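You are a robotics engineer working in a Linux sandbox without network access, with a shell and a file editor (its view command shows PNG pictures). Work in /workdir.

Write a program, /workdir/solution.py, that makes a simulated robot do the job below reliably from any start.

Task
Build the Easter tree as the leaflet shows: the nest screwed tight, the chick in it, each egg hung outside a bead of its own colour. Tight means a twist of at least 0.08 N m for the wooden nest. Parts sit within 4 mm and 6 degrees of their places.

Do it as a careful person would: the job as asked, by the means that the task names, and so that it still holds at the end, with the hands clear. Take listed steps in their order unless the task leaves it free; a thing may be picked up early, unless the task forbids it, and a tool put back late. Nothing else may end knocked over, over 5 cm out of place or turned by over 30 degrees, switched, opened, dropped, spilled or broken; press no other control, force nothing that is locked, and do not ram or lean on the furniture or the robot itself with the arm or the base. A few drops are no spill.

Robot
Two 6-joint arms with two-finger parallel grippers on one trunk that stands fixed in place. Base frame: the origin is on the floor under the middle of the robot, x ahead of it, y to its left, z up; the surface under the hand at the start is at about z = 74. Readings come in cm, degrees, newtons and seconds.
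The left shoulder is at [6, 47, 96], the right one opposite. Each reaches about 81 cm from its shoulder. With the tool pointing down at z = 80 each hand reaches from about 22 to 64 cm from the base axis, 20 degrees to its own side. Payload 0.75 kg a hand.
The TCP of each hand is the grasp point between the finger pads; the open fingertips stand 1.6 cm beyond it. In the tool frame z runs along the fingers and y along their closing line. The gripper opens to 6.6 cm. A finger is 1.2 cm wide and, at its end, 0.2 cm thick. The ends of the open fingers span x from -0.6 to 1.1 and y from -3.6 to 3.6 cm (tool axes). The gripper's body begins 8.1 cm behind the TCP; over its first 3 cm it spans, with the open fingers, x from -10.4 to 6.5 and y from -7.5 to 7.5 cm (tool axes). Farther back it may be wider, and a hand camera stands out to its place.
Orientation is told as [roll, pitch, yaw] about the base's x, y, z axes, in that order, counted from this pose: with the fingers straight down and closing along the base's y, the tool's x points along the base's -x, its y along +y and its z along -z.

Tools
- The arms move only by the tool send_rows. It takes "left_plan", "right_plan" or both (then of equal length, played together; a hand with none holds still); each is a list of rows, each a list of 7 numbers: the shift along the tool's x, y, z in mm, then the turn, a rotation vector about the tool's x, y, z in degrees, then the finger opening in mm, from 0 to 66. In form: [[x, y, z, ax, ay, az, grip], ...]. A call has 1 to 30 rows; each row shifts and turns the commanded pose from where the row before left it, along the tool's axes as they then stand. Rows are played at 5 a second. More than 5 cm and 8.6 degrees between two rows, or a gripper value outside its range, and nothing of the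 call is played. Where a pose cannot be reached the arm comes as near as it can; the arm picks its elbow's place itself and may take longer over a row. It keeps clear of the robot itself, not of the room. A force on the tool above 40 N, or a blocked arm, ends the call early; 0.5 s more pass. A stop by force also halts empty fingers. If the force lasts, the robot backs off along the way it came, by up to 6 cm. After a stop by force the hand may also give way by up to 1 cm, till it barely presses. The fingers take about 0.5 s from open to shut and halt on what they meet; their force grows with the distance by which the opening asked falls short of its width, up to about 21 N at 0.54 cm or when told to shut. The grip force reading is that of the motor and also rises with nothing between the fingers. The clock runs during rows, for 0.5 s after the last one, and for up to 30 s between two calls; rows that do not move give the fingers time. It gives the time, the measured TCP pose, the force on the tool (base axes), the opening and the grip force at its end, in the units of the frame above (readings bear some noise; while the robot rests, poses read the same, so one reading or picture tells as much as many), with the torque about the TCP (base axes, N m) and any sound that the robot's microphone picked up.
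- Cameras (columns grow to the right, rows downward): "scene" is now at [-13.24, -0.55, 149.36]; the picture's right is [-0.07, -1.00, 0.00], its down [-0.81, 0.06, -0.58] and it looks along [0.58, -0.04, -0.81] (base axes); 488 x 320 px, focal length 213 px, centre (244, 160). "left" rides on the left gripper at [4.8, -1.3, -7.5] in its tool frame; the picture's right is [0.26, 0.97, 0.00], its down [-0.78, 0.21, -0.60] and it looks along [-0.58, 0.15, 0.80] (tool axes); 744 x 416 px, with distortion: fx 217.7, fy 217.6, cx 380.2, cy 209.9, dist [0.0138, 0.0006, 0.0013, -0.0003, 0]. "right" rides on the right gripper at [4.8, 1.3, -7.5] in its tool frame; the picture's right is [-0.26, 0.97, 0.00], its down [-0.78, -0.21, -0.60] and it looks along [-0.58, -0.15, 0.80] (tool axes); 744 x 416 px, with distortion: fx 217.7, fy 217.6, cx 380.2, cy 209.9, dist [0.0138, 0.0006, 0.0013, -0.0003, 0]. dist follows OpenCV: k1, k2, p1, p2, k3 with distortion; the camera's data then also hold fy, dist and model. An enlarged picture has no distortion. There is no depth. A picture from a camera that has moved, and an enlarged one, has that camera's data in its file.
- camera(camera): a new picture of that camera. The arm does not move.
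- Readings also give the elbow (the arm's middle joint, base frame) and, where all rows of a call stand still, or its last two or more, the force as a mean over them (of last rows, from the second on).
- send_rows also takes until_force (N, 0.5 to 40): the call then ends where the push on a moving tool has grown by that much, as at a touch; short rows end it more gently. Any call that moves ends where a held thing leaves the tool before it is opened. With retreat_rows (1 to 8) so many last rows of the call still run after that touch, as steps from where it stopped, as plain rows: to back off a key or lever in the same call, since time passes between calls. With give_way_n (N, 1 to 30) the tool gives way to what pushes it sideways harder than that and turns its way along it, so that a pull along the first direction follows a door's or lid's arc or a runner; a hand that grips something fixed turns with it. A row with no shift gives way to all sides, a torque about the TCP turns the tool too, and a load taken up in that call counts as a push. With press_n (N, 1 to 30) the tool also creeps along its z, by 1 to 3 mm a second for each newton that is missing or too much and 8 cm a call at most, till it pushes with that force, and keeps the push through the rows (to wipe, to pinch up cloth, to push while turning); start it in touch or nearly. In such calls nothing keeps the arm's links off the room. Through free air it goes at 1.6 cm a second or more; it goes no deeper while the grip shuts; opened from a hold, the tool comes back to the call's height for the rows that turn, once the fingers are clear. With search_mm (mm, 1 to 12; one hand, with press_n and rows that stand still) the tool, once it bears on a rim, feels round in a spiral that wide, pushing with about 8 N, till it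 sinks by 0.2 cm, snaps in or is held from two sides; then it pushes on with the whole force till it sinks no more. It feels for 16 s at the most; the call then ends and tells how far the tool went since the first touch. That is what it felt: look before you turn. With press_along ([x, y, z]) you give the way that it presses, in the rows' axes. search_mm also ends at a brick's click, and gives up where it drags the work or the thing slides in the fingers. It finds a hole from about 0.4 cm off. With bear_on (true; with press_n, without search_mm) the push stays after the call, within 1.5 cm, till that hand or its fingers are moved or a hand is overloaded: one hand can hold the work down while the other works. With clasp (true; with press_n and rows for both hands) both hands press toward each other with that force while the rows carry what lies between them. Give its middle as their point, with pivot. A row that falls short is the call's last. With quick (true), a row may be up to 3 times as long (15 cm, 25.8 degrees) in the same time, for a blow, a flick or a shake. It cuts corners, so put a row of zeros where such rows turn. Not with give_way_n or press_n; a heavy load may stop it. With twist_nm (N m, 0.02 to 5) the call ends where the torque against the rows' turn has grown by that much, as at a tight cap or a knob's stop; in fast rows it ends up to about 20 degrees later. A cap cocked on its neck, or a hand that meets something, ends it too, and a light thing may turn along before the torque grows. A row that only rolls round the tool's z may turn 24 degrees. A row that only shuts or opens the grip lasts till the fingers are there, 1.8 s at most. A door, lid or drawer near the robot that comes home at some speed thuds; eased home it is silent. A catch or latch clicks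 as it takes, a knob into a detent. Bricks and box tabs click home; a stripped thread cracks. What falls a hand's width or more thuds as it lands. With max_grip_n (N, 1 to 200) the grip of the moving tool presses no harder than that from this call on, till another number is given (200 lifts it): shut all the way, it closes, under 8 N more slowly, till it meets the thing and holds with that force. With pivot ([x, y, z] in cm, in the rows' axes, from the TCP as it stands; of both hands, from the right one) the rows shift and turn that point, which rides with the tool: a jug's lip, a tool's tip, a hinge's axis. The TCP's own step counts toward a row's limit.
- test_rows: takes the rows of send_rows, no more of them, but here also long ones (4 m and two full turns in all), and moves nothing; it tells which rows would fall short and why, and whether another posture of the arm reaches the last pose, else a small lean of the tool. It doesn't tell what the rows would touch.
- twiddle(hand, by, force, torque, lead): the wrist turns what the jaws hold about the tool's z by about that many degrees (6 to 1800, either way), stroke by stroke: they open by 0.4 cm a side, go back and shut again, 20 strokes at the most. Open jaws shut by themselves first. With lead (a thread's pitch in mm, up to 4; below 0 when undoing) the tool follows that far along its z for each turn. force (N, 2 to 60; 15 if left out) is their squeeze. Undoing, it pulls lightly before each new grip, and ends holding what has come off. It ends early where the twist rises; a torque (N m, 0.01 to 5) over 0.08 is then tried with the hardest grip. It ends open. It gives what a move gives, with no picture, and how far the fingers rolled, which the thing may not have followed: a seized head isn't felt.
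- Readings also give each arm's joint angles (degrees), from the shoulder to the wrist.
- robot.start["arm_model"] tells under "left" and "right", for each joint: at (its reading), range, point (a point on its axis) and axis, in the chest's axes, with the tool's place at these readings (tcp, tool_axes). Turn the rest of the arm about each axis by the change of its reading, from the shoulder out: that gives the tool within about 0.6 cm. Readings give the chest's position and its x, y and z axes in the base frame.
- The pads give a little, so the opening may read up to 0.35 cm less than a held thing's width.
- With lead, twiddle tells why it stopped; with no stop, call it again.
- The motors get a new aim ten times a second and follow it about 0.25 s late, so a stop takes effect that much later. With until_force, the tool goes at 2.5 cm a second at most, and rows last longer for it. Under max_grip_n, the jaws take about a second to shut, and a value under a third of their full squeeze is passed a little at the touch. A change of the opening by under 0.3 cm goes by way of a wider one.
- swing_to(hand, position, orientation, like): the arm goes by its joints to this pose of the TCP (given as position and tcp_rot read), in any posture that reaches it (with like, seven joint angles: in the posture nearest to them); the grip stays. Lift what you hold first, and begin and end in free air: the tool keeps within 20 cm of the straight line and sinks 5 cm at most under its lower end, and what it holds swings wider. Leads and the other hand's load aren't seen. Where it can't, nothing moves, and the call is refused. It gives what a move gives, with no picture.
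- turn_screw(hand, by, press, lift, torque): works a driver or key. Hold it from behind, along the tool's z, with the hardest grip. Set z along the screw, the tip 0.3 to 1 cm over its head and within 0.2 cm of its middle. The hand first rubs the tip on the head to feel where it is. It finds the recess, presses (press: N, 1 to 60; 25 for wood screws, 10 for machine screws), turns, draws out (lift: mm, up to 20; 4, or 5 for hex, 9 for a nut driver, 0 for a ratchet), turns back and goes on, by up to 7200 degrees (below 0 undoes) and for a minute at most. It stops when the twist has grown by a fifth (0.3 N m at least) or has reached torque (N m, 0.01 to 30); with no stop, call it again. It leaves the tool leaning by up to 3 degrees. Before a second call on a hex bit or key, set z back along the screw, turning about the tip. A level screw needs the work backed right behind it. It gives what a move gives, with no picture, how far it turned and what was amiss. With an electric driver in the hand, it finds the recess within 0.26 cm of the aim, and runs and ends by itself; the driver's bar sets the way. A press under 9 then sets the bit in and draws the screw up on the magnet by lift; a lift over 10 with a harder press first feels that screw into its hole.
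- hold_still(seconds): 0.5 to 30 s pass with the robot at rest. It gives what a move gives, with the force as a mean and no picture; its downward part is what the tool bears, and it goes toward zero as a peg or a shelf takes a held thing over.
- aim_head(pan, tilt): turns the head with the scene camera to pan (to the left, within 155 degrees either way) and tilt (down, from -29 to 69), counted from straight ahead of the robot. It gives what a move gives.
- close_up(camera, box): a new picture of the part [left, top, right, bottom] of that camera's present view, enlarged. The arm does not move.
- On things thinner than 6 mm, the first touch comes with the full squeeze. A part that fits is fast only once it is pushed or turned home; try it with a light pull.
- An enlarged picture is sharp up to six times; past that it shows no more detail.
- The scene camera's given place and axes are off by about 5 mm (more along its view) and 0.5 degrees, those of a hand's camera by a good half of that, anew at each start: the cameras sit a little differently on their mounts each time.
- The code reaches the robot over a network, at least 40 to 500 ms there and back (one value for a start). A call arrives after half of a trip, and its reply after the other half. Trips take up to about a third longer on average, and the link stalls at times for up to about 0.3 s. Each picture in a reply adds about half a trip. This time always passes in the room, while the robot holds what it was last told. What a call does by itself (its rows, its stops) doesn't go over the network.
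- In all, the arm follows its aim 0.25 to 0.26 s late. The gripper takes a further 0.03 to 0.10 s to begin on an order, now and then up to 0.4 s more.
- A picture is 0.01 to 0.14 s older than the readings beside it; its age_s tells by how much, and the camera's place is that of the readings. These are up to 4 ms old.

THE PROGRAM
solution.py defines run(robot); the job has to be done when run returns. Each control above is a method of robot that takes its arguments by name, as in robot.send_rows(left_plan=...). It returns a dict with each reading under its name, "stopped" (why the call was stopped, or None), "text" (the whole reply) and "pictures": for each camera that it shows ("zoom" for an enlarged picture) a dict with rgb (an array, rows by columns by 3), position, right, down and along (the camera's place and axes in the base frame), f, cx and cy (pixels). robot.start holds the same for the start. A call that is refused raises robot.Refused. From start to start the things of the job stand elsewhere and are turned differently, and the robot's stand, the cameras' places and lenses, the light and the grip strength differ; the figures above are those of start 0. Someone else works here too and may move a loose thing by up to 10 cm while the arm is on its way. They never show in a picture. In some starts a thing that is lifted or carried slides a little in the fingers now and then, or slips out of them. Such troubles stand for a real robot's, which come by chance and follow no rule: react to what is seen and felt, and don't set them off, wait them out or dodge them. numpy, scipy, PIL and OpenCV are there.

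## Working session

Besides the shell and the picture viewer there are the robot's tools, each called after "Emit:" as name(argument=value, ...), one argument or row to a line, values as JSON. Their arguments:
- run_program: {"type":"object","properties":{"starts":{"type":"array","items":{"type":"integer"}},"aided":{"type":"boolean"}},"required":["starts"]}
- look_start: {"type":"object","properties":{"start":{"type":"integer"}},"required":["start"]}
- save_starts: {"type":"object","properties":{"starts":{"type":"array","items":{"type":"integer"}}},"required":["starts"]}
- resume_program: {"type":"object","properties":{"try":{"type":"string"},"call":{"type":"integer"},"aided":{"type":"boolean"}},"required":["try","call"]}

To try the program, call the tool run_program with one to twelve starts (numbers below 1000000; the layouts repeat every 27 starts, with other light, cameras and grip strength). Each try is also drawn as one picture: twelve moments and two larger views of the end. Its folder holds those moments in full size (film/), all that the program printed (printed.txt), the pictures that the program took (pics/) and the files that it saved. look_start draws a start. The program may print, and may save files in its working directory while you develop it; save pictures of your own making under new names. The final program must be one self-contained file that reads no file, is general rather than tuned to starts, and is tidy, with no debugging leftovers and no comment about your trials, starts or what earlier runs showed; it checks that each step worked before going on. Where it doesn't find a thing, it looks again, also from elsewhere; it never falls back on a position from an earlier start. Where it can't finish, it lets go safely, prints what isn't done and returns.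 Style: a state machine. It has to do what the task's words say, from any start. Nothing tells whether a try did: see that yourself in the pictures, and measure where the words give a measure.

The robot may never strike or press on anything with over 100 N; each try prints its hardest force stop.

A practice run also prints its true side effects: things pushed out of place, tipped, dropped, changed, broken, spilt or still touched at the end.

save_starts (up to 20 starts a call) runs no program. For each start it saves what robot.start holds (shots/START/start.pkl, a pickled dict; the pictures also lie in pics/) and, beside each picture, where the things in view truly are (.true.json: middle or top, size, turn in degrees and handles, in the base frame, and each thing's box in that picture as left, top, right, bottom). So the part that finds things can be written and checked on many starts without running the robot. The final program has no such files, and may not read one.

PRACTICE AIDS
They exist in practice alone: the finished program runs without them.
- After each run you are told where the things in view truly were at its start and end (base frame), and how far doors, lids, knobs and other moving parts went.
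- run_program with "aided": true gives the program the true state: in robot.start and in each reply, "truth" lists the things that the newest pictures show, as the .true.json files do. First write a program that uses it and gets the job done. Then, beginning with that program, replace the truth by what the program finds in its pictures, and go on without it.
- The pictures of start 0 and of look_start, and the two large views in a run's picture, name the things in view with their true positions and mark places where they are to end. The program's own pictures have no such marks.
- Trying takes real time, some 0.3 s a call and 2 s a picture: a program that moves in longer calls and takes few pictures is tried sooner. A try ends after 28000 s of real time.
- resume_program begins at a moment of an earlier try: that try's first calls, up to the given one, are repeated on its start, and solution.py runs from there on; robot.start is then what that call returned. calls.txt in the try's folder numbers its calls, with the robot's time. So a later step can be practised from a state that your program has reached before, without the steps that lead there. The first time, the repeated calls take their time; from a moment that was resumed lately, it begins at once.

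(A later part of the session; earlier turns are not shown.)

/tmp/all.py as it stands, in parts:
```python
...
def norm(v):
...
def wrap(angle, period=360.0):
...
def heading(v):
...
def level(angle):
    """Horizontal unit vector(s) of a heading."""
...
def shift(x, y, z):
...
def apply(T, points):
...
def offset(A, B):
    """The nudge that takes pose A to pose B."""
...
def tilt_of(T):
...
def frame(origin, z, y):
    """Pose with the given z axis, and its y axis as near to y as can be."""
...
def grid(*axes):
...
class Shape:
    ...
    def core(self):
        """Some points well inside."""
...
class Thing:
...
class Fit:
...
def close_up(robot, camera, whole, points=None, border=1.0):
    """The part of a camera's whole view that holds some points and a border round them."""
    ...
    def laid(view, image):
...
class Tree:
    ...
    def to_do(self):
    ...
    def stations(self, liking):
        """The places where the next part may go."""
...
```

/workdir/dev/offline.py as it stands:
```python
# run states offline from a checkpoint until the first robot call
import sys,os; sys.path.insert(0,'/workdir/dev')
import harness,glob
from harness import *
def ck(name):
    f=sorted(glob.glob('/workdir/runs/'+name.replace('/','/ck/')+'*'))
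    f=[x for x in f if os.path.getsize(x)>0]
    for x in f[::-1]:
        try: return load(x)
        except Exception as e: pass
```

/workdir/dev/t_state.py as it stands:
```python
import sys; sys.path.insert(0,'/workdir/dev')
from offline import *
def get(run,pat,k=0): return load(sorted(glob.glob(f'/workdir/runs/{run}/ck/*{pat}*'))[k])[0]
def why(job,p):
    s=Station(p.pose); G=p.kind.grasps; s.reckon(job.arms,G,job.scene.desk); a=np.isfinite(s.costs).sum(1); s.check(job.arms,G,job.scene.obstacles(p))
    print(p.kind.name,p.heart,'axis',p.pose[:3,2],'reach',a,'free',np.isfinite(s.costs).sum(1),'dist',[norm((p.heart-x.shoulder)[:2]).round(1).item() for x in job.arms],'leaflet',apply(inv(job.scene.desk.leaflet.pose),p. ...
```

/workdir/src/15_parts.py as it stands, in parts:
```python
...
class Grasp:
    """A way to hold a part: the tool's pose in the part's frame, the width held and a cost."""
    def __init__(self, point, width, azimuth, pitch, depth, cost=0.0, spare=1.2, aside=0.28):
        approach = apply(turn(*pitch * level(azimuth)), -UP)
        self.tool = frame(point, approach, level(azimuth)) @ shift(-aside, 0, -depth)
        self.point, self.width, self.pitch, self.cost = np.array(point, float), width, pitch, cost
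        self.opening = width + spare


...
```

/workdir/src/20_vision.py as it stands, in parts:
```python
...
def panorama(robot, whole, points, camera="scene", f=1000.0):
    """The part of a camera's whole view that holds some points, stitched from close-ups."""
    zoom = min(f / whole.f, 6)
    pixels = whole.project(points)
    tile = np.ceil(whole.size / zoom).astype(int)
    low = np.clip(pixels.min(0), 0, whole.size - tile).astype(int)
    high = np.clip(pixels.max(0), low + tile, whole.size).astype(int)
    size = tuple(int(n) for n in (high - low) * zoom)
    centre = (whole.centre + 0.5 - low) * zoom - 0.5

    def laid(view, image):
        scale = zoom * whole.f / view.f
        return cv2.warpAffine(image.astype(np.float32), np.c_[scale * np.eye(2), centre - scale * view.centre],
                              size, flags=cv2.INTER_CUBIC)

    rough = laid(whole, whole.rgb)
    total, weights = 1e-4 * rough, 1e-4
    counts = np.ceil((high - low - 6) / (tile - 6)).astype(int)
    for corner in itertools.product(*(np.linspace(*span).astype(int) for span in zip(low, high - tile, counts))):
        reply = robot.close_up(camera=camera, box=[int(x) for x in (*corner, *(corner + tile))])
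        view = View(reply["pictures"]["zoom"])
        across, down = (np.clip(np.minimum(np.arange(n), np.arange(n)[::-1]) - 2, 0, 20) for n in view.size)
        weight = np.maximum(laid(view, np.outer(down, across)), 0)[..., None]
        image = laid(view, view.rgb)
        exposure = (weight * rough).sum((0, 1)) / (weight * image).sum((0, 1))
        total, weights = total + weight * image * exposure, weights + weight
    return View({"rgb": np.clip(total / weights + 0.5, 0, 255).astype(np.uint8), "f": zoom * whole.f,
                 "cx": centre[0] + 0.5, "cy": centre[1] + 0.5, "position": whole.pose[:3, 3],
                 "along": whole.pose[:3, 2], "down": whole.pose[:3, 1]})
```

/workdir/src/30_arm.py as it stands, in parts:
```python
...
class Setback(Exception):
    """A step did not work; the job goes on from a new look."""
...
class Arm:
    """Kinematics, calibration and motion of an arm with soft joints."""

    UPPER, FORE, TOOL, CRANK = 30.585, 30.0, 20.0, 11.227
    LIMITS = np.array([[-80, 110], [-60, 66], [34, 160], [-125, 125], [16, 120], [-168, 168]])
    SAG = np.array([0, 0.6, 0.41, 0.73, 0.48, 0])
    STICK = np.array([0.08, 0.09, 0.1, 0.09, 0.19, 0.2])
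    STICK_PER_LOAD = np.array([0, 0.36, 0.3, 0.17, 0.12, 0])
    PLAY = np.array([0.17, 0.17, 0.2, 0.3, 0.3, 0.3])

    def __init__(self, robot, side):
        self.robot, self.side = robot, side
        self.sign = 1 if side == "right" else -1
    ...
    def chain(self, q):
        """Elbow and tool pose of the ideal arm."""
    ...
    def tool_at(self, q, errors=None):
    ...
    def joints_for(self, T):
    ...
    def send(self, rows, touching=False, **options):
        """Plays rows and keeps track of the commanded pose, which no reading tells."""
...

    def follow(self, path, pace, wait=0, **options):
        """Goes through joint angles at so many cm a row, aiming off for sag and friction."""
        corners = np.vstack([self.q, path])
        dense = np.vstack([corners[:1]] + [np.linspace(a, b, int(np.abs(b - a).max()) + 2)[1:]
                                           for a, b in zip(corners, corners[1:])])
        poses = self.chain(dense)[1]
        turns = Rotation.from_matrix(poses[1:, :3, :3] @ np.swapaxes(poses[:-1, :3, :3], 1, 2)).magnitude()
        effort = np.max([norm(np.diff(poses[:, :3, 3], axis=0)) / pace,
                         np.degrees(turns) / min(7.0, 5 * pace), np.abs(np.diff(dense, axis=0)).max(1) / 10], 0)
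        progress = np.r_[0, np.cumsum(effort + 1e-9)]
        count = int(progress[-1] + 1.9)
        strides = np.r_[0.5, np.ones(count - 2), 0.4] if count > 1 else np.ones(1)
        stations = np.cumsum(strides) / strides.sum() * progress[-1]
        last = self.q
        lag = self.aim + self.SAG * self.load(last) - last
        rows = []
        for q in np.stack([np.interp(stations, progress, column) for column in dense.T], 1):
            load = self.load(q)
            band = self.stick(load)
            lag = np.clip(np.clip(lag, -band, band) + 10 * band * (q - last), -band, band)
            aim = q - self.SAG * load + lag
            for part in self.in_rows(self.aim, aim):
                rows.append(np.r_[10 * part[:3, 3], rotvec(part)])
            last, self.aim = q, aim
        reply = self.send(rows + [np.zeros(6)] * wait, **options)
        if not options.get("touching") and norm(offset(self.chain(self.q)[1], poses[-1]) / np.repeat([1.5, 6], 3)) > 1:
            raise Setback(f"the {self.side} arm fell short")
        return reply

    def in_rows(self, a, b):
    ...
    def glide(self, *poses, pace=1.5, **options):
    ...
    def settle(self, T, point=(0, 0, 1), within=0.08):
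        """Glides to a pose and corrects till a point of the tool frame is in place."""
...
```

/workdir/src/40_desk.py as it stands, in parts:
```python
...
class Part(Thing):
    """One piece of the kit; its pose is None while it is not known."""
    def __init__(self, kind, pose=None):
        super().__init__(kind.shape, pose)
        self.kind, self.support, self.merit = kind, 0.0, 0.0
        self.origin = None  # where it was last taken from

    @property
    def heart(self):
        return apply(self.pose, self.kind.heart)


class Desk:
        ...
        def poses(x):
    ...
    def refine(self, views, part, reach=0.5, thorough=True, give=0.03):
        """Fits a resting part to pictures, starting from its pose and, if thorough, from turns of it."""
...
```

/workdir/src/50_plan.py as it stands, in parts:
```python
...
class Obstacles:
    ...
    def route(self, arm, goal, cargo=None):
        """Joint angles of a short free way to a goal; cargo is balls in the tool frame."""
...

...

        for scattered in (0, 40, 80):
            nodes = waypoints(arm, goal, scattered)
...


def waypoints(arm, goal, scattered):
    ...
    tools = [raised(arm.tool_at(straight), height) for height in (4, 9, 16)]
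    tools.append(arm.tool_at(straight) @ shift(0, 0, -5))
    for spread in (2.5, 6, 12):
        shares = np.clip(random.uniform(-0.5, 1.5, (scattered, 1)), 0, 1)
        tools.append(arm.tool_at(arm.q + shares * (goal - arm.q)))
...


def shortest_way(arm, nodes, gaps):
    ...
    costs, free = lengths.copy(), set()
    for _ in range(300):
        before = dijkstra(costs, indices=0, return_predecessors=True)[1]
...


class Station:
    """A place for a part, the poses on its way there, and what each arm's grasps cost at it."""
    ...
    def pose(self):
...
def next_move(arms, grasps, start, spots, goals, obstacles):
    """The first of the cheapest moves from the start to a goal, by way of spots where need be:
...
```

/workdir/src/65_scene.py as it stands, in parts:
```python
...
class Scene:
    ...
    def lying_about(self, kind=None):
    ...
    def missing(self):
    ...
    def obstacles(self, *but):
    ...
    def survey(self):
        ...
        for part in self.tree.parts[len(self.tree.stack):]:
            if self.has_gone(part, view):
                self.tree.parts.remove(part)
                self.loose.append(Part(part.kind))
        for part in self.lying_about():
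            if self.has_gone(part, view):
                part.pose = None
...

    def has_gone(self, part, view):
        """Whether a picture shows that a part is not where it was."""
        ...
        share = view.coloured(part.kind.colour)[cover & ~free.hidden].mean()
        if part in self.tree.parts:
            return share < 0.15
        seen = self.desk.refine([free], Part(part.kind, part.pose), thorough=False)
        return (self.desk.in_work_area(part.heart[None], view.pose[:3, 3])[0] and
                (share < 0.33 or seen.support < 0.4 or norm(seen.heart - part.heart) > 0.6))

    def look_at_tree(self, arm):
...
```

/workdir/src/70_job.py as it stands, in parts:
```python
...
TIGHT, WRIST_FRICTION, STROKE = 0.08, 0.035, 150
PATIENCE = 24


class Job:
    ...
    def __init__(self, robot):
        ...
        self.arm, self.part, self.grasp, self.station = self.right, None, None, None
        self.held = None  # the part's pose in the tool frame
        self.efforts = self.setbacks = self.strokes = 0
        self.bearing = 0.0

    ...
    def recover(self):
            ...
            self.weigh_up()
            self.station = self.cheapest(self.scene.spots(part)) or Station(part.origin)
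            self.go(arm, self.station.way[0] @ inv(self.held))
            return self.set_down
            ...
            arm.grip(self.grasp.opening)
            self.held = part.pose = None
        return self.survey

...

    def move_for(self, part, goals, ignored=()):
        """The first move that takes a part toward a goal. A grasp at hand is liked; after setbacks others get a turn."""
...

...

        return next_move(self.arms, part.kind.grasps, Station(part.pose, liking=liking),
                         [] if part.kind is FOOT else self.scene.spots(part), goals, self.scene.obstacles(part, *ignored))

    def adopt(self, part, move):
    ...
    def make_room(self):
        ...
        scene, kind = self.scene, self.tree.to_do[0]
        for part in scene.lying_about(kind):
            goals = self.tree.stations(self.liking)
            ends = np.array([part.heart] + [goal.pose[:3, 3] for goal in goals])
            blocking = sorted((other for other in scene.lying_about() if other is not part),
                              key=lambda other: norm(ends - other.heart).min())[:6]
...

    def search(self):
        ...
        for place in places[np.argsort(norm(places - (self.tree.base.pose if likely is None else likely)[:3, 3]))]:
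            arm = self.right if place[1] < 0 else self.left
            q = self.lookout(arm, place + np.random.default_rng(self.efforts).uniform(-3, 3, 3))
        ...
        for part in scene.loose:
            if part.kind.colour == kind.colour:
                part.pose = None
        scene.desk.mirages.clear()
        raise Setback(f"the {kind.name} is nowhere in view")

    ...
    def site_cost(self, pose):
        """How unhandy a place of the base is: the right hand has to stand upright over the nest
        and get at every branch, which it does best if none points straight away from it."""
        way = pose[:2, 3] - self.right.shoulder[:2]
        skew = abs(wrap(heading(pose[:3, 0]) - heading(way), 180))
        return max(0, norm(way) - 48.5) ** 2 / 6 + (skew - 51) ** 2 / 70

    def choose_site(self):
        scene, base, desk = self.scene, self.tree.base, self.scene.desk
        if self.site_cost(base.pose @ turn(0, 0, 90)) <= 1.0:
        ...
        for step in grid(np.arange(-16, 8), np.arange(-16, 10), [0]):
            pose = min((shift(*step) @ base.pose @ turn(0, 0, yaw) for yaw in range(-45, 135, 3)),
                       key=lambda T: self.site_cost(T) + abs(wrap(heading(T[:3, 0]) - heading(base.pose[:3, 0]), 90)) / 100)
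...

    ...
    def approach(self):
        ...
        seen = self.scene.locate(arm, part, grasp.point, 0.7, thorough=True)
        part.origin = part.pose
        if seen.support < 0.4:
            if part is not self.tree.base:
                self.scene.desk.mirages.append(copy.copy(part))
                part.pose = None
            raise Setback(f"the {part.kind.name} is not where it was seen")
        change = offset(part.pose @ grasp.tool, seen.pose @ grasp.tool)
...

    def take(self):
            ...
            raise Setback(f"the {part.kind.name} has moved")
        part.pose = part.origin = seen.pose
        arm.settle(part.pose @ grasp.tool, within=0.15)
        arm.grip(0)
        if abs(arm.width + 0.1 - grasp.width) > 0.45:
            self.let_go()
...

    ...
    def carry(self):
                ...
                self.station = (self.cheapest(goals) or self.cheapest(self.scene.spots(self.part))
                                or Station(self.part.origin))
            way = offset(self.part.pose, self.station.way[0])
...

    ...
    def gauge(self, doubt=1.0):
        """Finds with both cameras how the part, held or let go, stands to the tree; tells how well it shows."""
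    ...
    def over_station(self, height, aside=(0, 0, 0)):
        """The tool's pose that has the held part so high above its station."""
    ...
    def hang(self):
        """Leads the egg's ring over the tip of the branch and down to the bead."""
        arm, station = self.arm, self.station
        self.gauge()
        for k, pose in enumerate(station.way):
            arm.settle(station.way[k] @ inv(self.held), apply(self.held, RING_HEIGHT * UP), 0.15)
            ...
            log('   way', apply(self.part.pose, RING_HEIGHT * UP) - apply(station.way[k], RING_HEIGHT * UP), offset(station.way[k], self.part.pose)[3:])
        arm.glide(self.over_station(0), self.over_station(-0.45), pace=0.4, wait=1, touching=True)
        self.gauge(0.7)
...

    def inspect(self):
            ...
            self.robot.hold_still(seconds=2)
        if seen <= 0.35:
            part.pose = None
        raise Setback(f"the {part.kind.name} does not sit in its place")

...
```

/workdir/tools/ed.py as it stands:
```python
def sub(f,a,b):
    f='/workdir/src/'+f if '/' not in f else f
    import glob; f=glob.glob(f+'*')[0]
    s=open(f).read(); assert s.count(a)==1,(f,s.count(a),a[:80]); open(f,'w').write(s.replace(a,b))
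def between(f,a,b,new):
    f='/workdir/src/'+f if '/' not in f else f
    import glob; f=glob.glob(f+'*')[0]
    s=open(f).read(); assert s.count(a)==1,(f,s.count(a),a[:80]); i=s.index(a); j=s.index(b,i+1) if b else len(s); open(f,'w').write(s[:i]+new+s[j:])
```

```bash
cd /workdir && python3 - <<'E'
import sys; sys.path.insert(0,'tools')
from ed import *
# panorama
sub('20', '''    """The part of a camera's whole view that holds some points, stitched from close-ups."""
''', '''    """The part of a camera's whole view that holds some points, stitched from close-ups.
    Each is exposed for itself, so a picture of the whole evens them out and fills in burnt-out colours."""
''')
sub('20', '''    rough = laid(whole, whole.rgb)
''', '''    view = close_up(robot, camera, whole)
    rough = laid(view, view.rgb)
''')
sub('20', '''        exposure = (weight * rough).sum((0, 1)) / (weight * image).sum((0, 1))
        total, weights = total + weight * image * exposure, weights + weight
''', '''        burnt, lit = np.clip((image - 240) / 10, 0, 1), weight * (image < 240)
        image *= (lit * rough).sum((0, 1)) / np.maximum((lit * image).sum((0, 1)), 1)
        total, weights = total + weight * (image + burnt * np.maximum(rough - image, 0)), weights + weight
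''')
# arm
sub('30', "[-60, 66], [34, 160]", "[-60, 69.5], [30, 160]")
sub('30', '''        count = int(progress[-1] + 1.9)
        strides = np.r_[0.5, np.ones(count - 2), 0.4] if count > 1 else np.ones(1)
''', '''        ramp = 2 if pace < 2 else 4
        count = int(progress[-1] + ramp - 0.1)
        strides = np.minimum(np.minimum(np.arange(count), np.arange(count)[::-1]) + 0.9, ramp)
''')
sub('30', '''        reply = self.send(rows + [np.zeros(6)] * wait, **options)
        if not options.get("touching") and norm(offset(self.chain(self.q)[1], poses[-1]) / np.repeat([1.5, 6], 3)) > 1:
            raise Setback(f"the {self.side} arm fell short")
        return reply
''', '''        self.send(rows + [np.zeros(6)] * wait, touching, **options)
        short = offset(self.chain(self.q)[1], poses[-1])
        if norm(short[:3]) > 0.8 and not touching: log('   short', short, self.q, self.q - dense[-1], self.force)
        if not touching and (norm(short[:3]) > 2 or norm(short[3:]) > 6):
            raise Setback(f"the {self.side} arm fell short")
''')
sub('30', "    def follow(self, path, pace, wait=0, **options):", "    def follow(self, path, pace, wait=0, touching=False, **options):")
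# parts
sub('15', "        self.opening = width + spare\n", "        self.opening, self.firm = width + spare, True\n")
sub('40', '''        self.origin = None  # where it was last taken from

    @property
    def heart(self):
        return apply(self.pose, self.kind.heart)
''', '''        self.last_seen = None

    @property
    def heart(self):
        return apply(self.pose, self.kind.heart)

    def lose(self):
        self.last_seen, self.pose = self.last_seen if self.pose is None else self.heart, None

    def pinches(self):
        """Makeshift grasps across the part as it lies, from any side."""
        skin, middle = apply(self.pose, self.shape.skin), apply(self.pose, self.shape.core.mean(0))
        grasps = []
        for azimuth, pitch in itertools.product(range(0, 360, 10), (-52, -45, -25, 0, 25, 45, 52)):
            points = apply(inv(Grasp(middle, 0, azimuth, pitch, 0.85).tool), skin)
            across = points[(np.abs(points[:, 0] - 0.3) < 0.85 - points[:, 2] / 4) & (points[:, 2] < 1.6), 1]
            if len(across) and np.ptp(across) < 5:
                point = middle + (across.min() + across.max()) / 2 * level(azimuth)
                grasp = Grasp(point, np.ceil(2 * np.ptp(across)) / 2, azimuth, pitch, 0.85, np.ptp(across))
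                grasp.tool, grasp.point, grasp.firm = inv(self.pose) @ grasp.tool, apply(inv(self.pose), point), False
                grasps.append(grasp)
        return grasps
''')
# routes
sub('50', '''    tools.append(arm.tool_at(straight) @ shift(0, 0, -5))
''', '''    tools.append(arm.tool_at(straight) @ shift(0, 0, -5))
    tools += [shift(*3 * level(way) + height * UP) @ arm.tool_at(straight[::3]) for way, height in grid(SQUARE, (1, 14))]
''')
sub('50', "        for scattered in (0, 40, 80):", "        for scattered in (0, 30, 30, 60, 60):")
sub('50', "    for _ in range(300):", "    for _ in range(500):")
# scene
sub('65', '''            if self.has_gone(part, view):
                part.pose = None
''', '''            if self.has_gone(part, view):
                part.lose()
''')
sub('65', '''                self.tree.parts.remove(part)
                self.loose.append(Part(part.kind))
''', '''                self.tree.parts.remove(part)
                self.loose.append(part)
                part.lose()
''')
sub('65', '''        if part in self.tree.parts:
            return share < 0.15
        seen = self.desk.refine([free], Part(part.kind, part.pose), thorough=False)
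''', '''        seen = self.desk.refine([free], Part(part.kind, part.pose), thorough=False)
        if part in self.tree.parts:
            return share < 0.15 and seen.support < 0.35
''')
# job
sub('70', "        self.held = None  # the part's pose in the tool frame\n", "        self.held = None  # the part's pose in the tool frame\n        self.origin = None  # where the part was taken from\n")
sub('70', "or Station(part.origin)\n", "or Station(self.origin)\n")
sub('70', "or Station(self.part.origin))", "or Station(self.origin))")
sub('70', "            self.held = part.pose = None\n", "            self.held = None\n            part.lose()\n")
sub('70', "        part.origin = part.pose\n", "")
sub('70', "                self.scene.desk.mirages.append(copy.copy(part))\n                part.pose = None\n", "                self.scene.desk.mirages.append(copy.copy(part))\n                part.lose()\n")
sub('70', "part.pose = part.origin = seen.pose", "part.pose = self.origin = seen.pose")
sub('70', "        if seen <= 0.35:\n            part.pose = None\n", "        if seen <= 0.35:\n            part.lose()\n")
sub('70', "if abs(arm.width + 0.1 - grasp.width) > 0.45:", "if abs(arm.width + 0.1 - grasp.width) > (0.45 if grasp.firm else 1.5):")
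sub('70', "    def move_for(self, part, goals, ignored=()):", "    def move_for(self, part, goals, ignored=(), grasps=None):")
sub('70', '''        return next_move(self.arms, part.kind.grasps, Station(part.pose, liking=liking),
                         [] if part.kind is FOOT else self.scene.spots(part), goals, self.scene.obstacles(part, *ignored))
''', '''        spots = [] if grasps or part.kind is FOOT else self.scene.spots(part)
        return next_move(self.arms, grasps or part.kind.grasps, Station(part.pose, liking=liking), spots, goals,
                         self.scene.obstacles(part, *ignored))
''')
between('70', '''        for part in scene.lying_about(kind):
            part.pose = None
        return self.search
''', "            arm = self.right if place[1] < 0", '''        return self.shuffle

    def shuffle(self):
        """Where no proper grasp gets at the next part, a pinch may take it to a handier spot."""
        for part in self.scene.lying_about(self.tree.to_do[0]):
            spots = [spot for spot in self.scene.spots(part, [Thing(BASE, shift(*part.heart))])
                     if abs(tilt_of(spot.pose) - tilt_of(part.pose)) < 60]
            if self.adopt(part, self.move_for(part, spots, grasps=part.pinches())):
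                return self.approach
            part.lose()
        return self.search

    def search(self):
        """Looks for the next part with the hands' cameras, from above the mat and round it."""
        scene, kind = self.scene, self.tree.to_do[0]
        places = apply(scene.desk.pose, grid((-12, 2, 16), np.arange(-48, 49, 16), [0]))
        likely = [part.last_seen for part in scene.missing() if part.kind is kind and part.last_seen is not None]
        for place in places[np.argsort(cKDTree(likely or [self.tree.base.heart]).query(places)[0])]:
''')
sub('70', '''            if part.kind.colour == kind.colour:
                part.pose = None
''', '''            if part.kind.colour == kind.colour:
                part.lose()
''')
between('70', '''        way = pose[:2, 3] - self.right.shoulder[:2]
''', "\n    def choose_site", '''        above = frame(pose[:3, 3] + (TREE_HEIGHT + BACK_OFF) * UP, -UP, (0, 1, 0))
        skew = abs(wrap(heading(pose[:3, 0]) - heading(pose[:3, 3] - self.right.shoulder), 180))
        return max(0, 45 - self.right.joints_for(above)[2]) ** 2 / 50 + (skew - 51) ** 2 / 70
''')
sub('70', "PATIENCE = 24\n", "TREE_HEIGHT, PATIENCE = 27.2, 24\n")
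sub('70', "for yaw in range(-45, 135, 3)),", "for yaw in range(-45, 135, 5)),")
between('70', "        for k, pose in enumerate(station.way):", "        arm.glide(self.over_station(0), self.over_station(-0.45)", '''        for k in range(len(station.way)):
            for _ in range(4):
                arm.settle(station.way[k] @ inv(self.held), apply(self.held, ring), 0.15)
                self.gauge(0.7)
                log('   way', apply(self.part.pose, ring) - apply(station.way[k], ring), offset(station.way[k], self.part.pose)[3:])
                if norm(apply(self.part.pose, ring) - apply(station.way[k], ring)) < 0.35:
                    break
            else:
                raise Setback(f"the {self.part.kind.name} does not go onto its branch")
''')
sub('70', "        arm, station = self.arm, self.station\n", "        arm, station, ring = self.arm, self.station, RING_HEIGHT * UP\n")
E
tools/lint; cat >> dev/t_state.py <<'E'
def plan(job,st=None):
    for p in job.scene.loose: p.__dict__.setdefault('last_seen',None)
    t=time.time(); s=st or job.choose
    while s.__name__ not in('approach','search','finish'): s=s(); print(s.__name__,end=' ')
    T=job.station.pose@job.grasp.tool; T0=job.part.pose@job.grasp.tool
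    print(job.arm.side,job.part.kind.name,'op%.1f p%d tool h%d t%d -> %s %s t%d tool h%d t%d'%(job.grasp.opening,job.grasp.pitch,heading(T0[:3,2]),180-tilt_of(T0),job.station.action,np.round(job.station.pose[:2,3]),tilt_of(job.station.pose),heading(T[:3,2]),180-tilt_of(T)),job.arm.joints_for(T0).round(),round(time.time()-t,1))
E
cat > /tmp/p.py <<'E'
import sys; sys.path.insert(0,'/workdir/dev')
from t_state import *
plan(get('029_start9','make_room'))
job=get('029_start15','make_room'); print(job.site_cost(job.tree.base.pose)); plan(job)
n=job.scene.lying_about(BOWL)[0]; n.pose=job.tree.stations(None)[0].pose; job.scene.loose.remove(n); job.tree.parts.append(n); why(job,job.scene.lying_about(BIRD)[0]); plan(job)
for s in(1,6,9,10,15): plan(get(f'029_start{s}','choose_site',-1))
for r,c in(('1','0732'),('3','0734'),('6','0773'),('6','1012'),('6','1037')):
    job=get('029_start'+r,c+'*recover'); a=job.arm; O=job.scene.obstacles(job.part)
    T=job.station.way[0]@inv(job.held); q=a.joints_for(a.slack@T); b=job.part.kind.balls; cargo=np.c_[apply(job.held,b[:,:3]),b[:,3]]
    t=time.time(); print(len(O.route(a,q,cargo)),round(time.time()-t,1),end=' | ')
E
python3 /tmp/p.py
```

```text
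make_room approach left studded trunk piece op4.4 p-30 tool h-22 t30 -> set_down [55. 12.] t0 tool h-75 t30 [30. 63. 45. -5. 42. 12.] 5.3
10.543615012225622
approach left nest op5.4 p0 tool h179 t1 -> set_down [40.  7.] t0 tool h0 t0 [29. 38. 91. -1. 52. 72.] 0.5
chick [71.71 20.08 75.2 ] axis [ 0.97  0.02 -0.24] reach [0 0] free [0 0] dist [93.9, 71.0] leaflet [-1.41 30.95  0.65]
make_room shuffle approach left chick op4.2 p-45 tool h-10 t45 -> set_down [55. 22.] t104 tool h-70 t45 [ 26.  66.  50. -29.  24.  36.] 1.0
choose_site choose approach right long trunk piece op4.4 p-45 tool h27 t45 -> seat [ 45. -18.] t0 tool h120 t45 [ 64.  55.  65. -51.  31.  73.] 0.5
choose_site approach right base op2.6 p0 tool h0 t0 -> slide [ 46. -22.] t0 tool h0 t0 [  34.   40.   83.   -1.   57. -130.] 3.2
choose_site approach right base op2.6 p0 tool h0 t0 -> slide [ 48. -25.] t0 tool h0 t0 [  29.   40.   82.   -1.   58. -123.] 3.1
choose_site choose approach left long trunk piece op4.4 p-60 tool h-103 t30 -> set_down [40. 15.] t0 tool h44 t59 [  9.  32. 116.  42.  44.  64.] 0.4
choose_site approach right long branch op4.4 p-30 tool h119 t30 -> set_down [56. -5.] t0 tool h29 t30 [  18.   33.  111.   36.   52. -129.] 2.9
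3 0.4 | 4 2.1 | 4 0.3 | 4 0.3 | 4 0.2 | 
```

Emit:
run_program(
  starts=[5,7,9,10,12,13,14,15,16,17],
)

```text
start 5: the program ran to its end; ended at 1598 s after 1115 calls; force stops 0; side effects: none; picture: runs/030_start5/film.png
truly, at the start (base frame, cm): long trunk piece middle [40.3, 20.9, 79.2], turned -166.0 degrees; longest branch middle [32.7, 3.0, 75.7], turned -90.0 degrees; hanging egg middle [68.0, -53.3, 77.1], turned -90.0 degrees; hanging egg middle [35.6, -42.7, 77.7], turned -126.0 degrees; short trunk piece middle [53.0, 19.3, 77.7], turned -127.0 degrees; long branch middle [32.7, -27.0, 75.7], turned -90.0 degrees; hanging egg middle [45.5, -56.6, 75.3], turned 159.0 degrees; hanging egg middle [63.3, -39.4, 77.1], turned 135.0 degrees; short trunk piece middle [44.4, 13.7, 77.7], turned -149.0 degrees; short branch middle [37.7, 5.4, 75.7], turned -93.0 degrees; hanging egg middle [44.8, -25.1, 77.7], turned 2.0 degrees; hanging egg middle [43.1, -57.6, 75.3], turned 168.0 degrees; studded trunk piece middle [56.1, 32.6, 76.7], turned 130.0 degrees; shortest branch middle [39.0, -27.0, 75.7], turned -90.0 degrees; hanging egg middle [50.5, -25.2, 77.7], turned 66.0 degrees; hanging egg middle [38.1, -9.6, 77.7], turned 171.0 degrees
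truly, at the end (base frame, cm): long trunk piece middle [43.3, -15.7, 81.4], turned -103.0 degrees; longest branch middle [43.3, -15.7, 84.4], turned -14.0 degrees; hanging egg middle [54.7, -18.5, 81.3], turned 73.0 degrees; hanging egg middle [32.0, -13.0, 81.3], turned 88.0 degrees; short trunk piece middle [43.3, -15.7, 92.2], turned 168.0 degrees; long branch middle [43.3, -15.7, 89.0], turned 74.0 degrees; hanging egg middle [40.8, -24.9, 85.9], turned -30.0 degrees; hanging egg middle [45.9, -6.4, 85.9], turned -15.0 degrees; short trunk piece middle [43.3, -15.7, 87.6], turned -104.0 degrees; short branch middle [43.3, -15.7, 93.5], turned -13.0 degrees; hanging egg middle [36.4, -14.1, 90.5], turned -103.0 degrees; hanging egg middle [50.5, -17.3, 90.5], turned 77.0 degrees; studded trunk piece middle [43.3, -15.7, 96.4], turned 168.0 degrees; shortest branch middle [43.3, -15.7, 98.1], turned -103.0 degrees; hanging egg middle [42.2, -20.8, 95.1], turned -11.0 degrees; hanging egg middle [44.5, -10.6, 95.1], turned -13.0 degrees

start 7: the program ran to its end; ended at 1633 s after 1122 calls; force stops 0; side effects: none; picture: runs/030_start7/film.png
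truly, at the start (base frame, cm): long trunk piece middle [53.7, 26.7, 79.2], turned -40.0 degrees; longest branch middle [32.7, 3.0, 75.7], turned -90.0 degrees; hanging egg middle [43.3, -50.6, 77.7], turned 66.0 degrees; short trunk piece middle [63.9, 17.0, 77.4], turned 23.0 degrees; long branch middle [32.7, -27.0, 75.7], turned -90.0 degrees; hanging egg middle [57.0, -46.2, 77.8], turned -90.0 degrees; hanging egg middle [53.5, -53.3, 77.1], turned -96.0 degrees; short trunk piece middle [43.5, 24.5, 77.7], turned -156.0 degrees; short branch middle [39.0, 3.0, 75.7], turned -90.0 degrees; hanging egg middle [70.3, -52.9, 77.1], turned 79.0 degrees; hanging egg middle [34.3, -42.3, 77.7], turned -116.0 degrees; studded trunk piece middle [50.3, 13.9, 77.3], turned 71.0 degrees; shortest branch middle [39.0, -27.0, 75.7], turned -90.0 degrees; hanging egg middle [59.5, -57.7, 75.3], turned -180.0 degrees; hanging egg middle [42.0, -44.4, 77.7], turned -6.0 degrees; wooden chick middle [52.9, 35.4, 76.2], turned 67.0 degrees
truly, at the end (base frame, cm): long trunk piece middle [44.0, -18.6, 81.4], turned -16.0 degrees; longest branch middle [44.0, -18.5, 84.4], turned -17.0 degrees; hanging egg middle [55.1, -22.1, 81.3], turned 79.0 degrees; hanging egg middle [33.0, -15.2, 81.3], turned -106.0 degrees; short trunk piece middle [44.0, -18.5, 92.2], turned 163.0 degrees; long branch middle [44.0, -18.5, 89.0], turned 71.0 degrees; hanging egg middle [47.2, -9.4, 85.9], turned -21.0 degrees; hanging egg middle [40.8, -27.7, 85.9], turned -18.0 degrees; short trunk piece middle [44.0, -18.6, 87.6], turned 163.0 degrees; short branch middle [44.0, -18.5, 93.5], turned -18.0 degrees; hanging egg middle [50.7, -20.8, 90.5], turned -107.0 degrees; hanging egg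 middle [37.1, -16.3, 90.5], turned 72.0 degrees; studded trunk piece middle [44.0, -18.5, 96.4], turned 74.0 degrees; shortest branch middle [44.0, -18.5, 98.1], turned -107.0 degrees; hanging egg middle [45.6, -13.5, 95.1], turned -17.0 degrees; hanging egg middle [42.5, -23.5, 95.1], turned -21.0 degrees

start 9: the program ran to its end; ended at 1282 s after 933 calls; force stops 0; side effects: none; picture: runs/030_start9/film.png
truly, at the start (base frame, cm): long trunk piece middle [40.4, 7.7, 79.2], turned 149.0 degrees; longest branch middle [32.7, -7.0, 75.7], turned -90.0 degrees; hanging egg middle [41.9, -56.5, 77.7], turned -137.0 degrees; hanging egg middle [51.4, -35.2, 77.7], turned 98.0 degrees; short trunk piece middle [66.5, 9.2, 75.6], turned 92.0 degrees; long branch middle [32.7, -37.0, 75.7], turned -90.0 degrees; hanging egg middle [38.4, -48.0, 77.7], turned 180.0 degrees; hanging egg middle [71.6, -53.3, 77.1], turned -16.0 degrees; short trunk piece middle [41.9, 13.7, 77.7], turned -67.0 degrees; short branch middle [39.0, -7.0, 75.7], turned -90.0 degrees; hanging egg middle [58.5, -64.8, 77.1], turned -83.0 degrees; hanging egg middle [33.9, -65.6, 77.1], turned -79.0 degrees; studded trunk piece middle [65.6, 14.7, 76.7], turned 111.0 degrees; shortest branch middle [39.0, -37.0, 75.7], turned -90.0 degrees; hanging egg middle [61.2, -46.6, 77.7], turned 105.0 degrees; hanging egg middle [57.8, -36.5, 77.7], turned 78.0 degrees
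truly, at the end (base frame, cm): long trunk piece middle [47.1, -23.2, 81.4], turned 159.0 degrees; longest branch middle [47.1, -23.2, 84.4], turned -23.0 degrees; hanging egg middle [36.4, -18.7, 81.3], turned 67.0 degrees; short trunk piece middle [47.1, -23.2, 92.2], turned 157.0 degrees; long branch middle [47.1, -23.2, 89.0], turned 66.0 degrees; hanging egg middle [43.3, -31.9, 85.9], turned 132.0 degrees; hanging egg middle [50.9, -14.7, 85.9], turned -26.0 degrees; short trunk piece middle [47.1, -23.2, 87.6], turned -23.0 degrees; short branch middle [47.1, -23.2, 93.5], turned -25.0 degrees; hanging egg middle [40.7, -20.3, 90.5], turned 62.0 degrees; studded trunk piece middle [47.1, -23.2, 96.4], turned 157.0 degrees; shortest branch middle [47.1, -23.2, 98.1], turned -113.0 degrees; hanging egg middle [49.1, -18.5, 95.1], turned -24.0 degrees; hanging egg middle [45.0, -28.0, 95.1], turned 158.0 degrees; wooden chick middle [47.4, -23.5, 101.8], turned 21.0 degrees; wooden nest middle [47.1, -23.2, 99.5], turned -32.0 degrees

start 10: the program ran to its end; ended at 1512 s after 956 calls; force stops 0; side effects: none; picture: runs/030_start10/film.png
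truly, at the start (base frame, cm): long trunk piece middle [40.1, 32.4, 75.6], turned -178.0 degrees; longest branch middle [27.7, 3.0, 75.7], turned -90.0 degrees; hanging egg middle [41.4, -57.6, 75.3], turned 21.0 degrees; hanging egg middle [44.0, -40.8, 77.8], turned -90.0 degrees; short trunk piece middle [30.3, 21.1, 77.7], turned -7.0 degrees; long branch middle [27.7, -27.0, 75.7], turned -90.0 degrees; hanging egg middle [62.0, -47.5, 77.1], turned 142.0 degrees; hanging egg middle [28.1, -42.1, 77.7], turned 0.0 degrees; short trunk piece middle [37.9, 21.9, 77.7], turned 175.0 degrees; short branch middle [34.0, 3.0, 75.7], turned -90.0 degrees; hanging egg middle [33.5, -49.8, 77.7], turned 1.0 degrees; studded trunk piece middle [40.6, 4.2, 77.3], turned -34.0 degrees; shortest branch middle [36.8, -34.2, 75.7], turned -75.0 degrees; hanging egg middle [48.2, -57.1, 75.3], turned 178.0 degrees; hanging egg middle [48.0, -29.4, 77.7], turned -108.0 degrees; wooden chick middle [46.7, 14.3, 76.8], turned -57.0 degrees
truly, at the end (base frame, cm): long trunk piece middle [41.7, -15.7, 81.4], turned 167.0 degrees; longest branch middle [41.7, -15.7, 84.4], turned -14.0 degrees; hanging egg middle [53.0, -18.5, 81.3], turned 85.0 degrees; hanging egg middle [30.5, -12.9, 81.3], turned 78.0 degrees; short trunk piece middle [41.7, -15.7, 87.6], turned -14.0 degrees; long branch middle [41.7, -15.7, 88.9], turned -105.0 degrees; hanging egg middle [44.2, -6.4, 85.9], turned -21.0 degrees; hanging egg middle [39.3, -24.8, 85.9], turned 148.0 degrees; short trunk piece middle [41.7, -15.7, 92.2], turned -102.0 degrees; short branch middle [41.7, -15.7, 93.5], turned -14.0 degrees; hanging egg middle [48.7, -17.5, 90.5], turned -107.0 degrees; hanging egg middle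 [35.0, -14.0, 90.5], turned -105.0 degrees; studded trunk piece middle [41.7, -15.7, 96.4], turned 80.0 degrees; shortest branch middle [41.7, -15.7, 98.1], turned -101.0 degrees; hanging egg middle [40.7, -20.8, 95.1], turned -11.0 degrees; hanging egg middle [42.7, -10.5, 95.1], turned -13.0 degrees

start 12: the program ran to its end; ended at 1251 s after 807 calls; force stops 0; side effects: none; picture: runs/030_start12/film.png
truly, at the start (base frame, cm): long trunk piece middle [42.3, 21.7, 79.2], turned -85.0 degrees; longest branch middle [27.7, 3.0, 75.7], turned -90.0 degrees; hanging egg middle [32.3, -15.2, 77.7], turned -4.0 degrees; hanging egg middle [35.7, -43.5, 77.7], turned 9.0 degrees; short trunk piece middle [35.6, 17.9, 77.7], turned 83.0 degrees; long branch middle [27.7, -27.0, 75.7], turned -90.0 degrees; hanging egg middle [39.4, -57.1, 77.1], turned 152.0 degrees; short trunk piece middle [49.0, 21.4, 77.7], turned 117.0 degrees; short branch middle [34.0, 3.0, 75.7], turned -90.0 degrees; hanging egg middle [48.4, -49.4, 77.7], turned 26.0 degrees; hanging egg middle [39.0, -31.2, 77.7], turned -127.0 degrees; studded trunk piece middle [52.6, 9.7, 77.3], turned 1.0 degrees; shortest branch middle [34.0, -27.0, 75.7], turned -90.0 degrees; hanging egg middle [49.2, -25.3, 77.7], turned -110.0 degrees; wooden nest middle [39.0, 27.9, 75.5], turned 91.0 degrees; project board middle [40.5, -12.0, 74.9], turned -90.0 degrees
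truly, at the end (base frame, cm): long trunk piece middle [42.9, -15.8, 81.4], turned 170.0 degrees; longest branch middle [42.9, -15.8, 84.4], turned -11.0 degrees; hanging egg middle [35.2, -14.5, 76.9], turned -23.0 degrees; hanging egg middle [31.8, -13.7, 81.3], turned 98.0 degrees; short trunk piece middle [42.9, -15.8, 87.6], turned 80.0 degrees; long branch middle [42.9, -15.8, 88.9], turned -100.0 degrees; hanging egg middle [39.4, -57.1, 77.1], turned 152.0 degrees; short trunk piece middle [42.9, -15.8, 92.2], turned 82.0 degrees; short branch middle [42.9, -15.8, 93.5], turned -6.0 degrees; hanging egg middle [48.4, -49.4, 77.7], turned 26.0 degrees; hanging egg middle [39.0, -31.2, 77.7], turned -127.0 degrees; studded trunk piece middle [42.9, -15.8, 96.4], turned -7.0 degrees; shortest branch middle [42.9, -15.7, 98.1], turned -99.0 degrees; hanging egg middle [49.2, -25.3, 77.7], turned -110.0 degrees; wooden chick middle [42.8, -15.5, 101.8], turned -150.0 degrees; wooden nest middle [42.9, -15.8, 99.5], turned 68.0 degrees
truly, parts that move: yellow gift box right inner wall turns from 90 (shut) to 0 (open) degrees: -0 at the start, -0 to -0 on the way, -0 at the end

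start 13: the program ran to its end; ended at 1387 s after 1107 calls; force stops 0; side effects: none; picture: runs/030_start13/film.png
truly, at the start (base frame, cm): long trunk piece middle [35.4, 14.1, 79.2], turned 10.0 degrees; longest branch middle [27.7, -7.0, 75.7], turned -90.0 degrees; hanging egg middle [56.8, -66.8, 75.6], turned -6.0 degrees; hanging egg middle [48.6, -35.6, 77.7], turned 104.0 degrees; short trunk piece middle [39.7, 22.3, 77.1], turned -12.0 degrees; long branch middle [27.7, -37.0, 75.7], turned -90.0 degrees; hanging egg middle [35.6, -67.0, 77.1], turned 100.0 degrees; hanging egg middle [47.9, -41.6, 77.7], turned 32.0 degrees; short trunk piece middle [45.5, 10.6, 77.7], turned 159.0 degrees; short branch middle [34.0, -7.0, 75.7], turned -90.0 degrees; hanging egg middle [37.9, -48.8, 77.7], turned -81.0 degrees; hanging egg middle [36.9, -54.4, 77.7], turned -4.0 degrees; studded trunk piece middle [50.6, 21.8, 75.6], turned -173.0 degrees; shortest branch middle [34.0, -37.0, 75.7], turned -90.0 degrees; hanging egg middle [48.2, -51.1, 77.7], turned 163.0 degrees; hanging egg middle [61.9, -51.9, 77.1], turned -113.0 degrees
truly, at the end (base frame, cm): long trunk piece middle [46.2, -22.0, 81.4], turned -21.0 degrees; longest branch middle [46.2, -21.9, 84.4], turned -21.0 degrees; hanging egg middle [57.1, -26.1, 81.3], turned -117.0 degrees; hanging egg middle [35.4, -17.8, 81.3], turned -105.0 degrees; short trunk piece middle [46.2, -21.9, 92.2], turned -109.0 degrees; long branch middle [46.2, -21.9, 89.0], turned -112.0 degrees; hanging egg middle [42.6, -30.9, 85.9], turned -20.0 degrees; hanging egg middle [49.8, -13.0, 85.9], turned -22.0 degrees; short trunk piece middle [46.2, -21.9, 87.6], turned 159.0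 degrees; short branch middle [46.2, -21.9, 93.5], turned -20.0 degrees; hanging egg middle [52.8, -24.4, 90.5], turned -99.0 degrees; hanging egg middle [39.6, -19.5, 90.5], turned -112.0 degrees; studded trunk piece middle [46.2, -21.9, 96.4], turned -108.0 degrees; shortest branch middle [46.2, -21.9, 98.1], turned -110.0 degrees; hanging egg middle [44.4, -26.9, 95.1], turned -19.0 degrees; hanging egg middle [48.0, -17.0, 95.1], turned 161.0 degrees

start 14: the program ran to its end; ended at 1290 s after 1002 calls; force stops 0; side effects: none; picture: runs/030_start14/film.png
truly, at the start (base frame, cm): long trunk piece middle [40.1, 26.8, 75.6], turned 6.0 degrees; longest branch middle [32.7, -2.0, 75.7], turned -90.0 degrees; hanging egg middle [41.0, -47.8, 77.7], turned 170.0 degrees; hanging egg middle [45.6, -33.6, 77.7], turned 90.0 degrees; short trunk piece middle [56.0, 27.0, 75.6], turned 1.0 degrees; long branch middle [32.7, -32.0, 75.7], turned -90.0 degrees; hanging egg middle [59.2, -31.3, 77.7], turned -13.0 degrees; hanging egg middle [67.9, -53.2, 77.1], turned 60.0 degrees; short trunk piece middle [43.5, 12.3, 77.7], turned -167.0 degrees; short branch middle [39.0, -2.0, 75.7], turned -90.0 degrees; hanging egg middle [49.4, -55.4, 77.7], turned -62.0 degrees; studded trunk piece middle [63.8, 13.5, 76.7], turned 7.0 degrees; shortest branch middle [39.0, -32.0, 75.7], turned -90.0 degrees; hanging egg middle [51.9, -30.9, 77.7], turned 103.0 degrees; wooden chick middle [51.3, 6.5, 76.8], turned -31.0 degrees; wooden nest middle [48.3, 21.5, 75.8], turned 51.0 degrees
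truly, at the end (base frame, cm): long trunk piece middle [45.1, -19.3, 81.4], turned -107.0 degrees; longest branch middle [45.1, -19.3, 84.4], turned -18.0 degrees; hanging egg middle [34.0, -15.6, 81.3], turned 69.0 degrees; hanging egg middle [56.0, -22.9, 81.3], turned 72.0 degrees; short trunk piece middle [45.1, -19.3, 92.2], turned 72.0 degrees; long branch middle [45.1, -19.3, 89.0], turned 71.0 degrees; hanging egg middle [42.0, -28.2, 85.9], turned -30.0 degrees; hanging egg middle [48.1, -10.3, 85.9], turned 161.0 degrees; short trunk piece middle [45.1, -19.3, 87.6], turned -109.0 degrees; short branch middle [45.1, -19.3, 93.5], turned -20.0 degrees; hanging egg middle [51.9, -21.7, 90.5], turned 86.0 degrees; hanging egg middle [38.3, -16.8, 90.5], turned -123.0 degrees; studded trunk piece middle [45.1, -19.3, 96.4], turned -17.0 degrees; shortest branch middle [45.1, -19.2, 98.1], turned -108.0 degrees; hanging egg middle [46.7, -14.2, 95.1], turned 163.0 degrees; hanging egg middle [43.6, -24.1, 95.1], turned 148.0 degrees

start 15: the program ran to its end; ended at 1263 s after 753 calls; force stops 0; side effects: none; picture: runs/030_start15/film.png
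truly, at the start (base frame, cm): long trunk piece middle [37.3, -12.0, 79.2], turned 7.0 degrees; longest branch middle [35.6, 6.0, 75.7], turned -84.0 degrees; hanging egg middle [41.3, -43.9, 77.7], turned 30.0 degrees; hanging egg middle [73.3, -48.8, 75.4], turned -125.0 degrees; short trunk piece middle [43.8, 18.5, 77.7], turned 120.0 degrees; long branch middle [37.7, -27.0, 75.7], turned -90.0 degrees; hanging egg middle [57.8, -45.9, 77.7], turned 134.0 degrees; hanging egg middle [49.4, -34.7, 77.7], turned -53.0 degrees; short trunk piece middle [43.8, 9.5, 77.7], turned 27.0 degrees; short branch middle [57.6, 6.2, 75.7], turned 143.0 degrees; hanging egg middle [47.8, -48.8, 77.7], turned 109.0 degrees; studded trunk piece middle [46.3, 32.6, 76.7], turned 55.0 degrees; shortest branch middle [44.0, -27.0, 75.7], turned -90.0 degrees; hanging egg middle [57.3, -54.1, 77.1], turned -140.0 degrees; hanging egg middle [51.4, -25.7, 77.7], turned -66.0 degrees; wooden chick middle [71.7, 20.4, 75.2], turned -58.0 degrees
truly, at the end (base frame, cm): long trunk piece middle [46.1, -21.9, 81.4], turned -21.0 degrees; longest branch middle [46.1, -21.9, 84.4], turned -21.0 degrees; hanging egg middle [41.3, -43.9, 77.7], turned 29.0 degrees; hanging egg middle [73.3, -48.8, 75.4], turned -125.0 degrees; short trunk piece middle [46.1, -21.9, 92.2], turned 161.0 degrees; long branch middle [46.1, -21.9, 89.0], turned -112.0 degrees; hanging egg middle [57.8, -45.9, 77.7], turned 134.0 degrees; hanging egg middle [49.4, -34.7, 77.7], turned -53.0 degrees; short trunk piece middle [46.1, -21.9, 87.6], turned 69.0 degrees; short branch middle [46.1, -21.9, 93.5], turned 159.0 degrees; hanging egg middle [72.8, -38.2, 77.1], turned -167.0 degrees; hanging egg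 middle [47.8, -48.8, 77.7], turned 109.0 degrees; studded trunk piece middle [46.1, -21.9, 96.4], turned 72.0 degrees; shortest branch middle [46.1, -21.9, 98.1], turned -109.0 degrees; hanging egg middle [57.3, -54.1, 77.1], turned -140.0 degrees; hanging egg middle [62.2, -22.8, 77.7], turned 60.0 degrees

start 16: the program ran to its end; ended at 1300 s after 1042 calls; force stops 0; side effects: none; picture: runs/030_start16/film.png
truly, at the start (base frame, cm): long trunk piece middle [50.4, 18.9, 79.2], turned -110.0 degrees; longest branch middle [27.7, 3.0, 75.7], turned -90.0 degrees; hanging egg middle [52.0, -30.0, 77.8], turned -90.0 degrees; hanging egg middle [37.6, -40.0, 77.7], turned 82.0 degrees; short trunk piece middle [50.1, 12.2, 77.7], turned -111.0 degrees; long branch middle [27.7, -27.0, 75.7], turned -90.0 degrees; hanging egg middle [68.3, -44.6, 77.1], turned 159.0 degrees; hanging egg middle [31.7, -44.2, 77.7], turned 65.0 degrees; short trunk piece middle [61.5, 25.9, 75.6], turned -85.0 degrees; short branch middle [36.6, 9.9, 75.7], turned 97.0 degrees; hanging egg middle [32.8, -11.0, 77.7], turned 47.0 degrees; hanging egg middle [40.8, -56.0, 77.1], turned -21.0 degrees; studded trunk piece middle [46.2, 2.5, 77.3], turned 157.0 degrees; shortest branch middle [34.0, -27.0, 75.7], turned -90.0 degrees; hanging egg middle [38.2, -47.6, 77.7], turned -46.0 degrees; hanging egg middle [61.8, -36.2, 77.1], turned -35.0 degrees
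truly, at the end (base frame, cm): long trunk piece middle [42.1, -14.7, 81.4], turned -102.0 degrees; longest branch middle [42.1, -14.7, 84.4], turned -11.0 degrees; hanging egg middle [53.3, -16.9, 81.3], turned -95.0 degrees; hanging egg middle [30.6, -12.5, 81.3], turned -100.0 degrees; short trunk piece middle [42.1, -14.7, 87.6], turned -102.0 degrees; long branch middle [42.1, -14.7, 88.9], turned 77.0 degrees; hanging egg middle [44.4, -5.4, 85.9], turned 161.0 degrees; hanging egg middle [39.9, -24.1, 85.9], turned -26.0 degrees; short trunk piece middle [42.1, -14.7, 92.2], turned -10.0 degrees; short branch middle [42.1, -14.7, 93.5], turned 168.0 degrees; hanging egg middle [49.2, -16.2, 90.5], turned -101.0 degrees; hanging egg middle [35.3, -13.3, 90.5], turned 81.0 degrees; studded trunk piece middle [42.1, -14.7, 96.4], turned -98.0 degrees; shortest branch middle [42.1, -14.7, 98.1], turned -100.0 degrees; hanging egg middle [41.2, -20.0, 95.1], turned -10.0 degrees; hanging egg middle [43.1, -9.6, 95.1], turned 174.0 degrees

start 17: the program ran to its end; ended at 1577 s after 1176 calls; force stops 0; side effects: none; picture: runs/030_start17/film.png
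truly, at the start (base frame, cm): long trunk piece middle [61.5, 21.3, 79.2], turned 92.0 degrees; longest branch middle [32.7, 3.0, 75.7], turned -90.0 degrees; hanging egg middle [53.3, -30.1, 77.7], turned -164.0 degrees; hanging egg middle [48.0, -57.5, 77.1], turned -80.0 degrees; short trunk piece middle [43.0, 15.8, 77.7], turned 101.0 degrees; long branch middle [32.7, -27.0, 75.7], turned -90.0 degrees; hanging egg middle [42.9, -49.8, 77.7], turned -76.0 degrees; hanging egg middle [53.4, -35.6, 77.7], turned -168.0 degrees; short trunk piece middle [53.7, 21.5, 77.7], turned -79.0 degrees; short branch middle [39.0, 3.0, 75.7], turned -90.0 degrees; hanging egg middle [48.5, -50.6, 77.7], turned -165.0 degrees; studded trunk piece middle [45.6, 6.0, 77.3], turned 108.0 degrees; shortest branch middle [39.0, -27.0, 75.7], turned -90.0 degrees; hanging egg middle [40.3, -41.0, 77.7], turned 152.0 degrees; hanging egg middle [68.4, -38.1, 75.3], turned -94.0 degrees; wooden chick middle [60.3, 26.3, 76.8], turned -47.0 degrees
truly, at the end (base frame, cm): long trunk piece middle [43.9, -16.4, 81.4], turned 75.0 degrees; longest branch middle [43.9, -16.4, 84.4], turned -16.0 degrees; hanging egg middle [55.1, -19.6, 81.3], turned -86.0 degrees; hanging egg middle [32.7, -13.2, 81.3], turned 80.0 degrees; short trunk piece middle [43.9, -16.4, 87.6], turned 164.0 degrees; long branch middle [43.9, -16.4, 88.9], turned 72.0 degrees; hanging egg middle [41.1, -25.2, 85.9], turned -22.0 degrees; hanging egg middle [46.8, -7.3, 85.9], turned -29.0 degrees; short trunk piece middle [43.9, -16.4, 92.2], turned -15.0 degrees; short branch middle [43.9, -16.5, 93.5], turned -16.0 degrees; hanging egg middle [50.7, -18.4, 90.5], turned 76.0 degrees; hanging egg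 middle [37.1, -14.5, 90.5], turned -104.0 degrees; studded trunk piece middle [43.9, -16.5, 96.4], turned 165.0 degrees; shortest branch middle [43.9, -16.5, 98.1], turned -106.0 degrees; hanging egg middle [42.4, -21.5, 95.1], turned 160.0 degrees; hanging egg middle [45.4, -11.4, 95.1], turned 161.0 degrees
```

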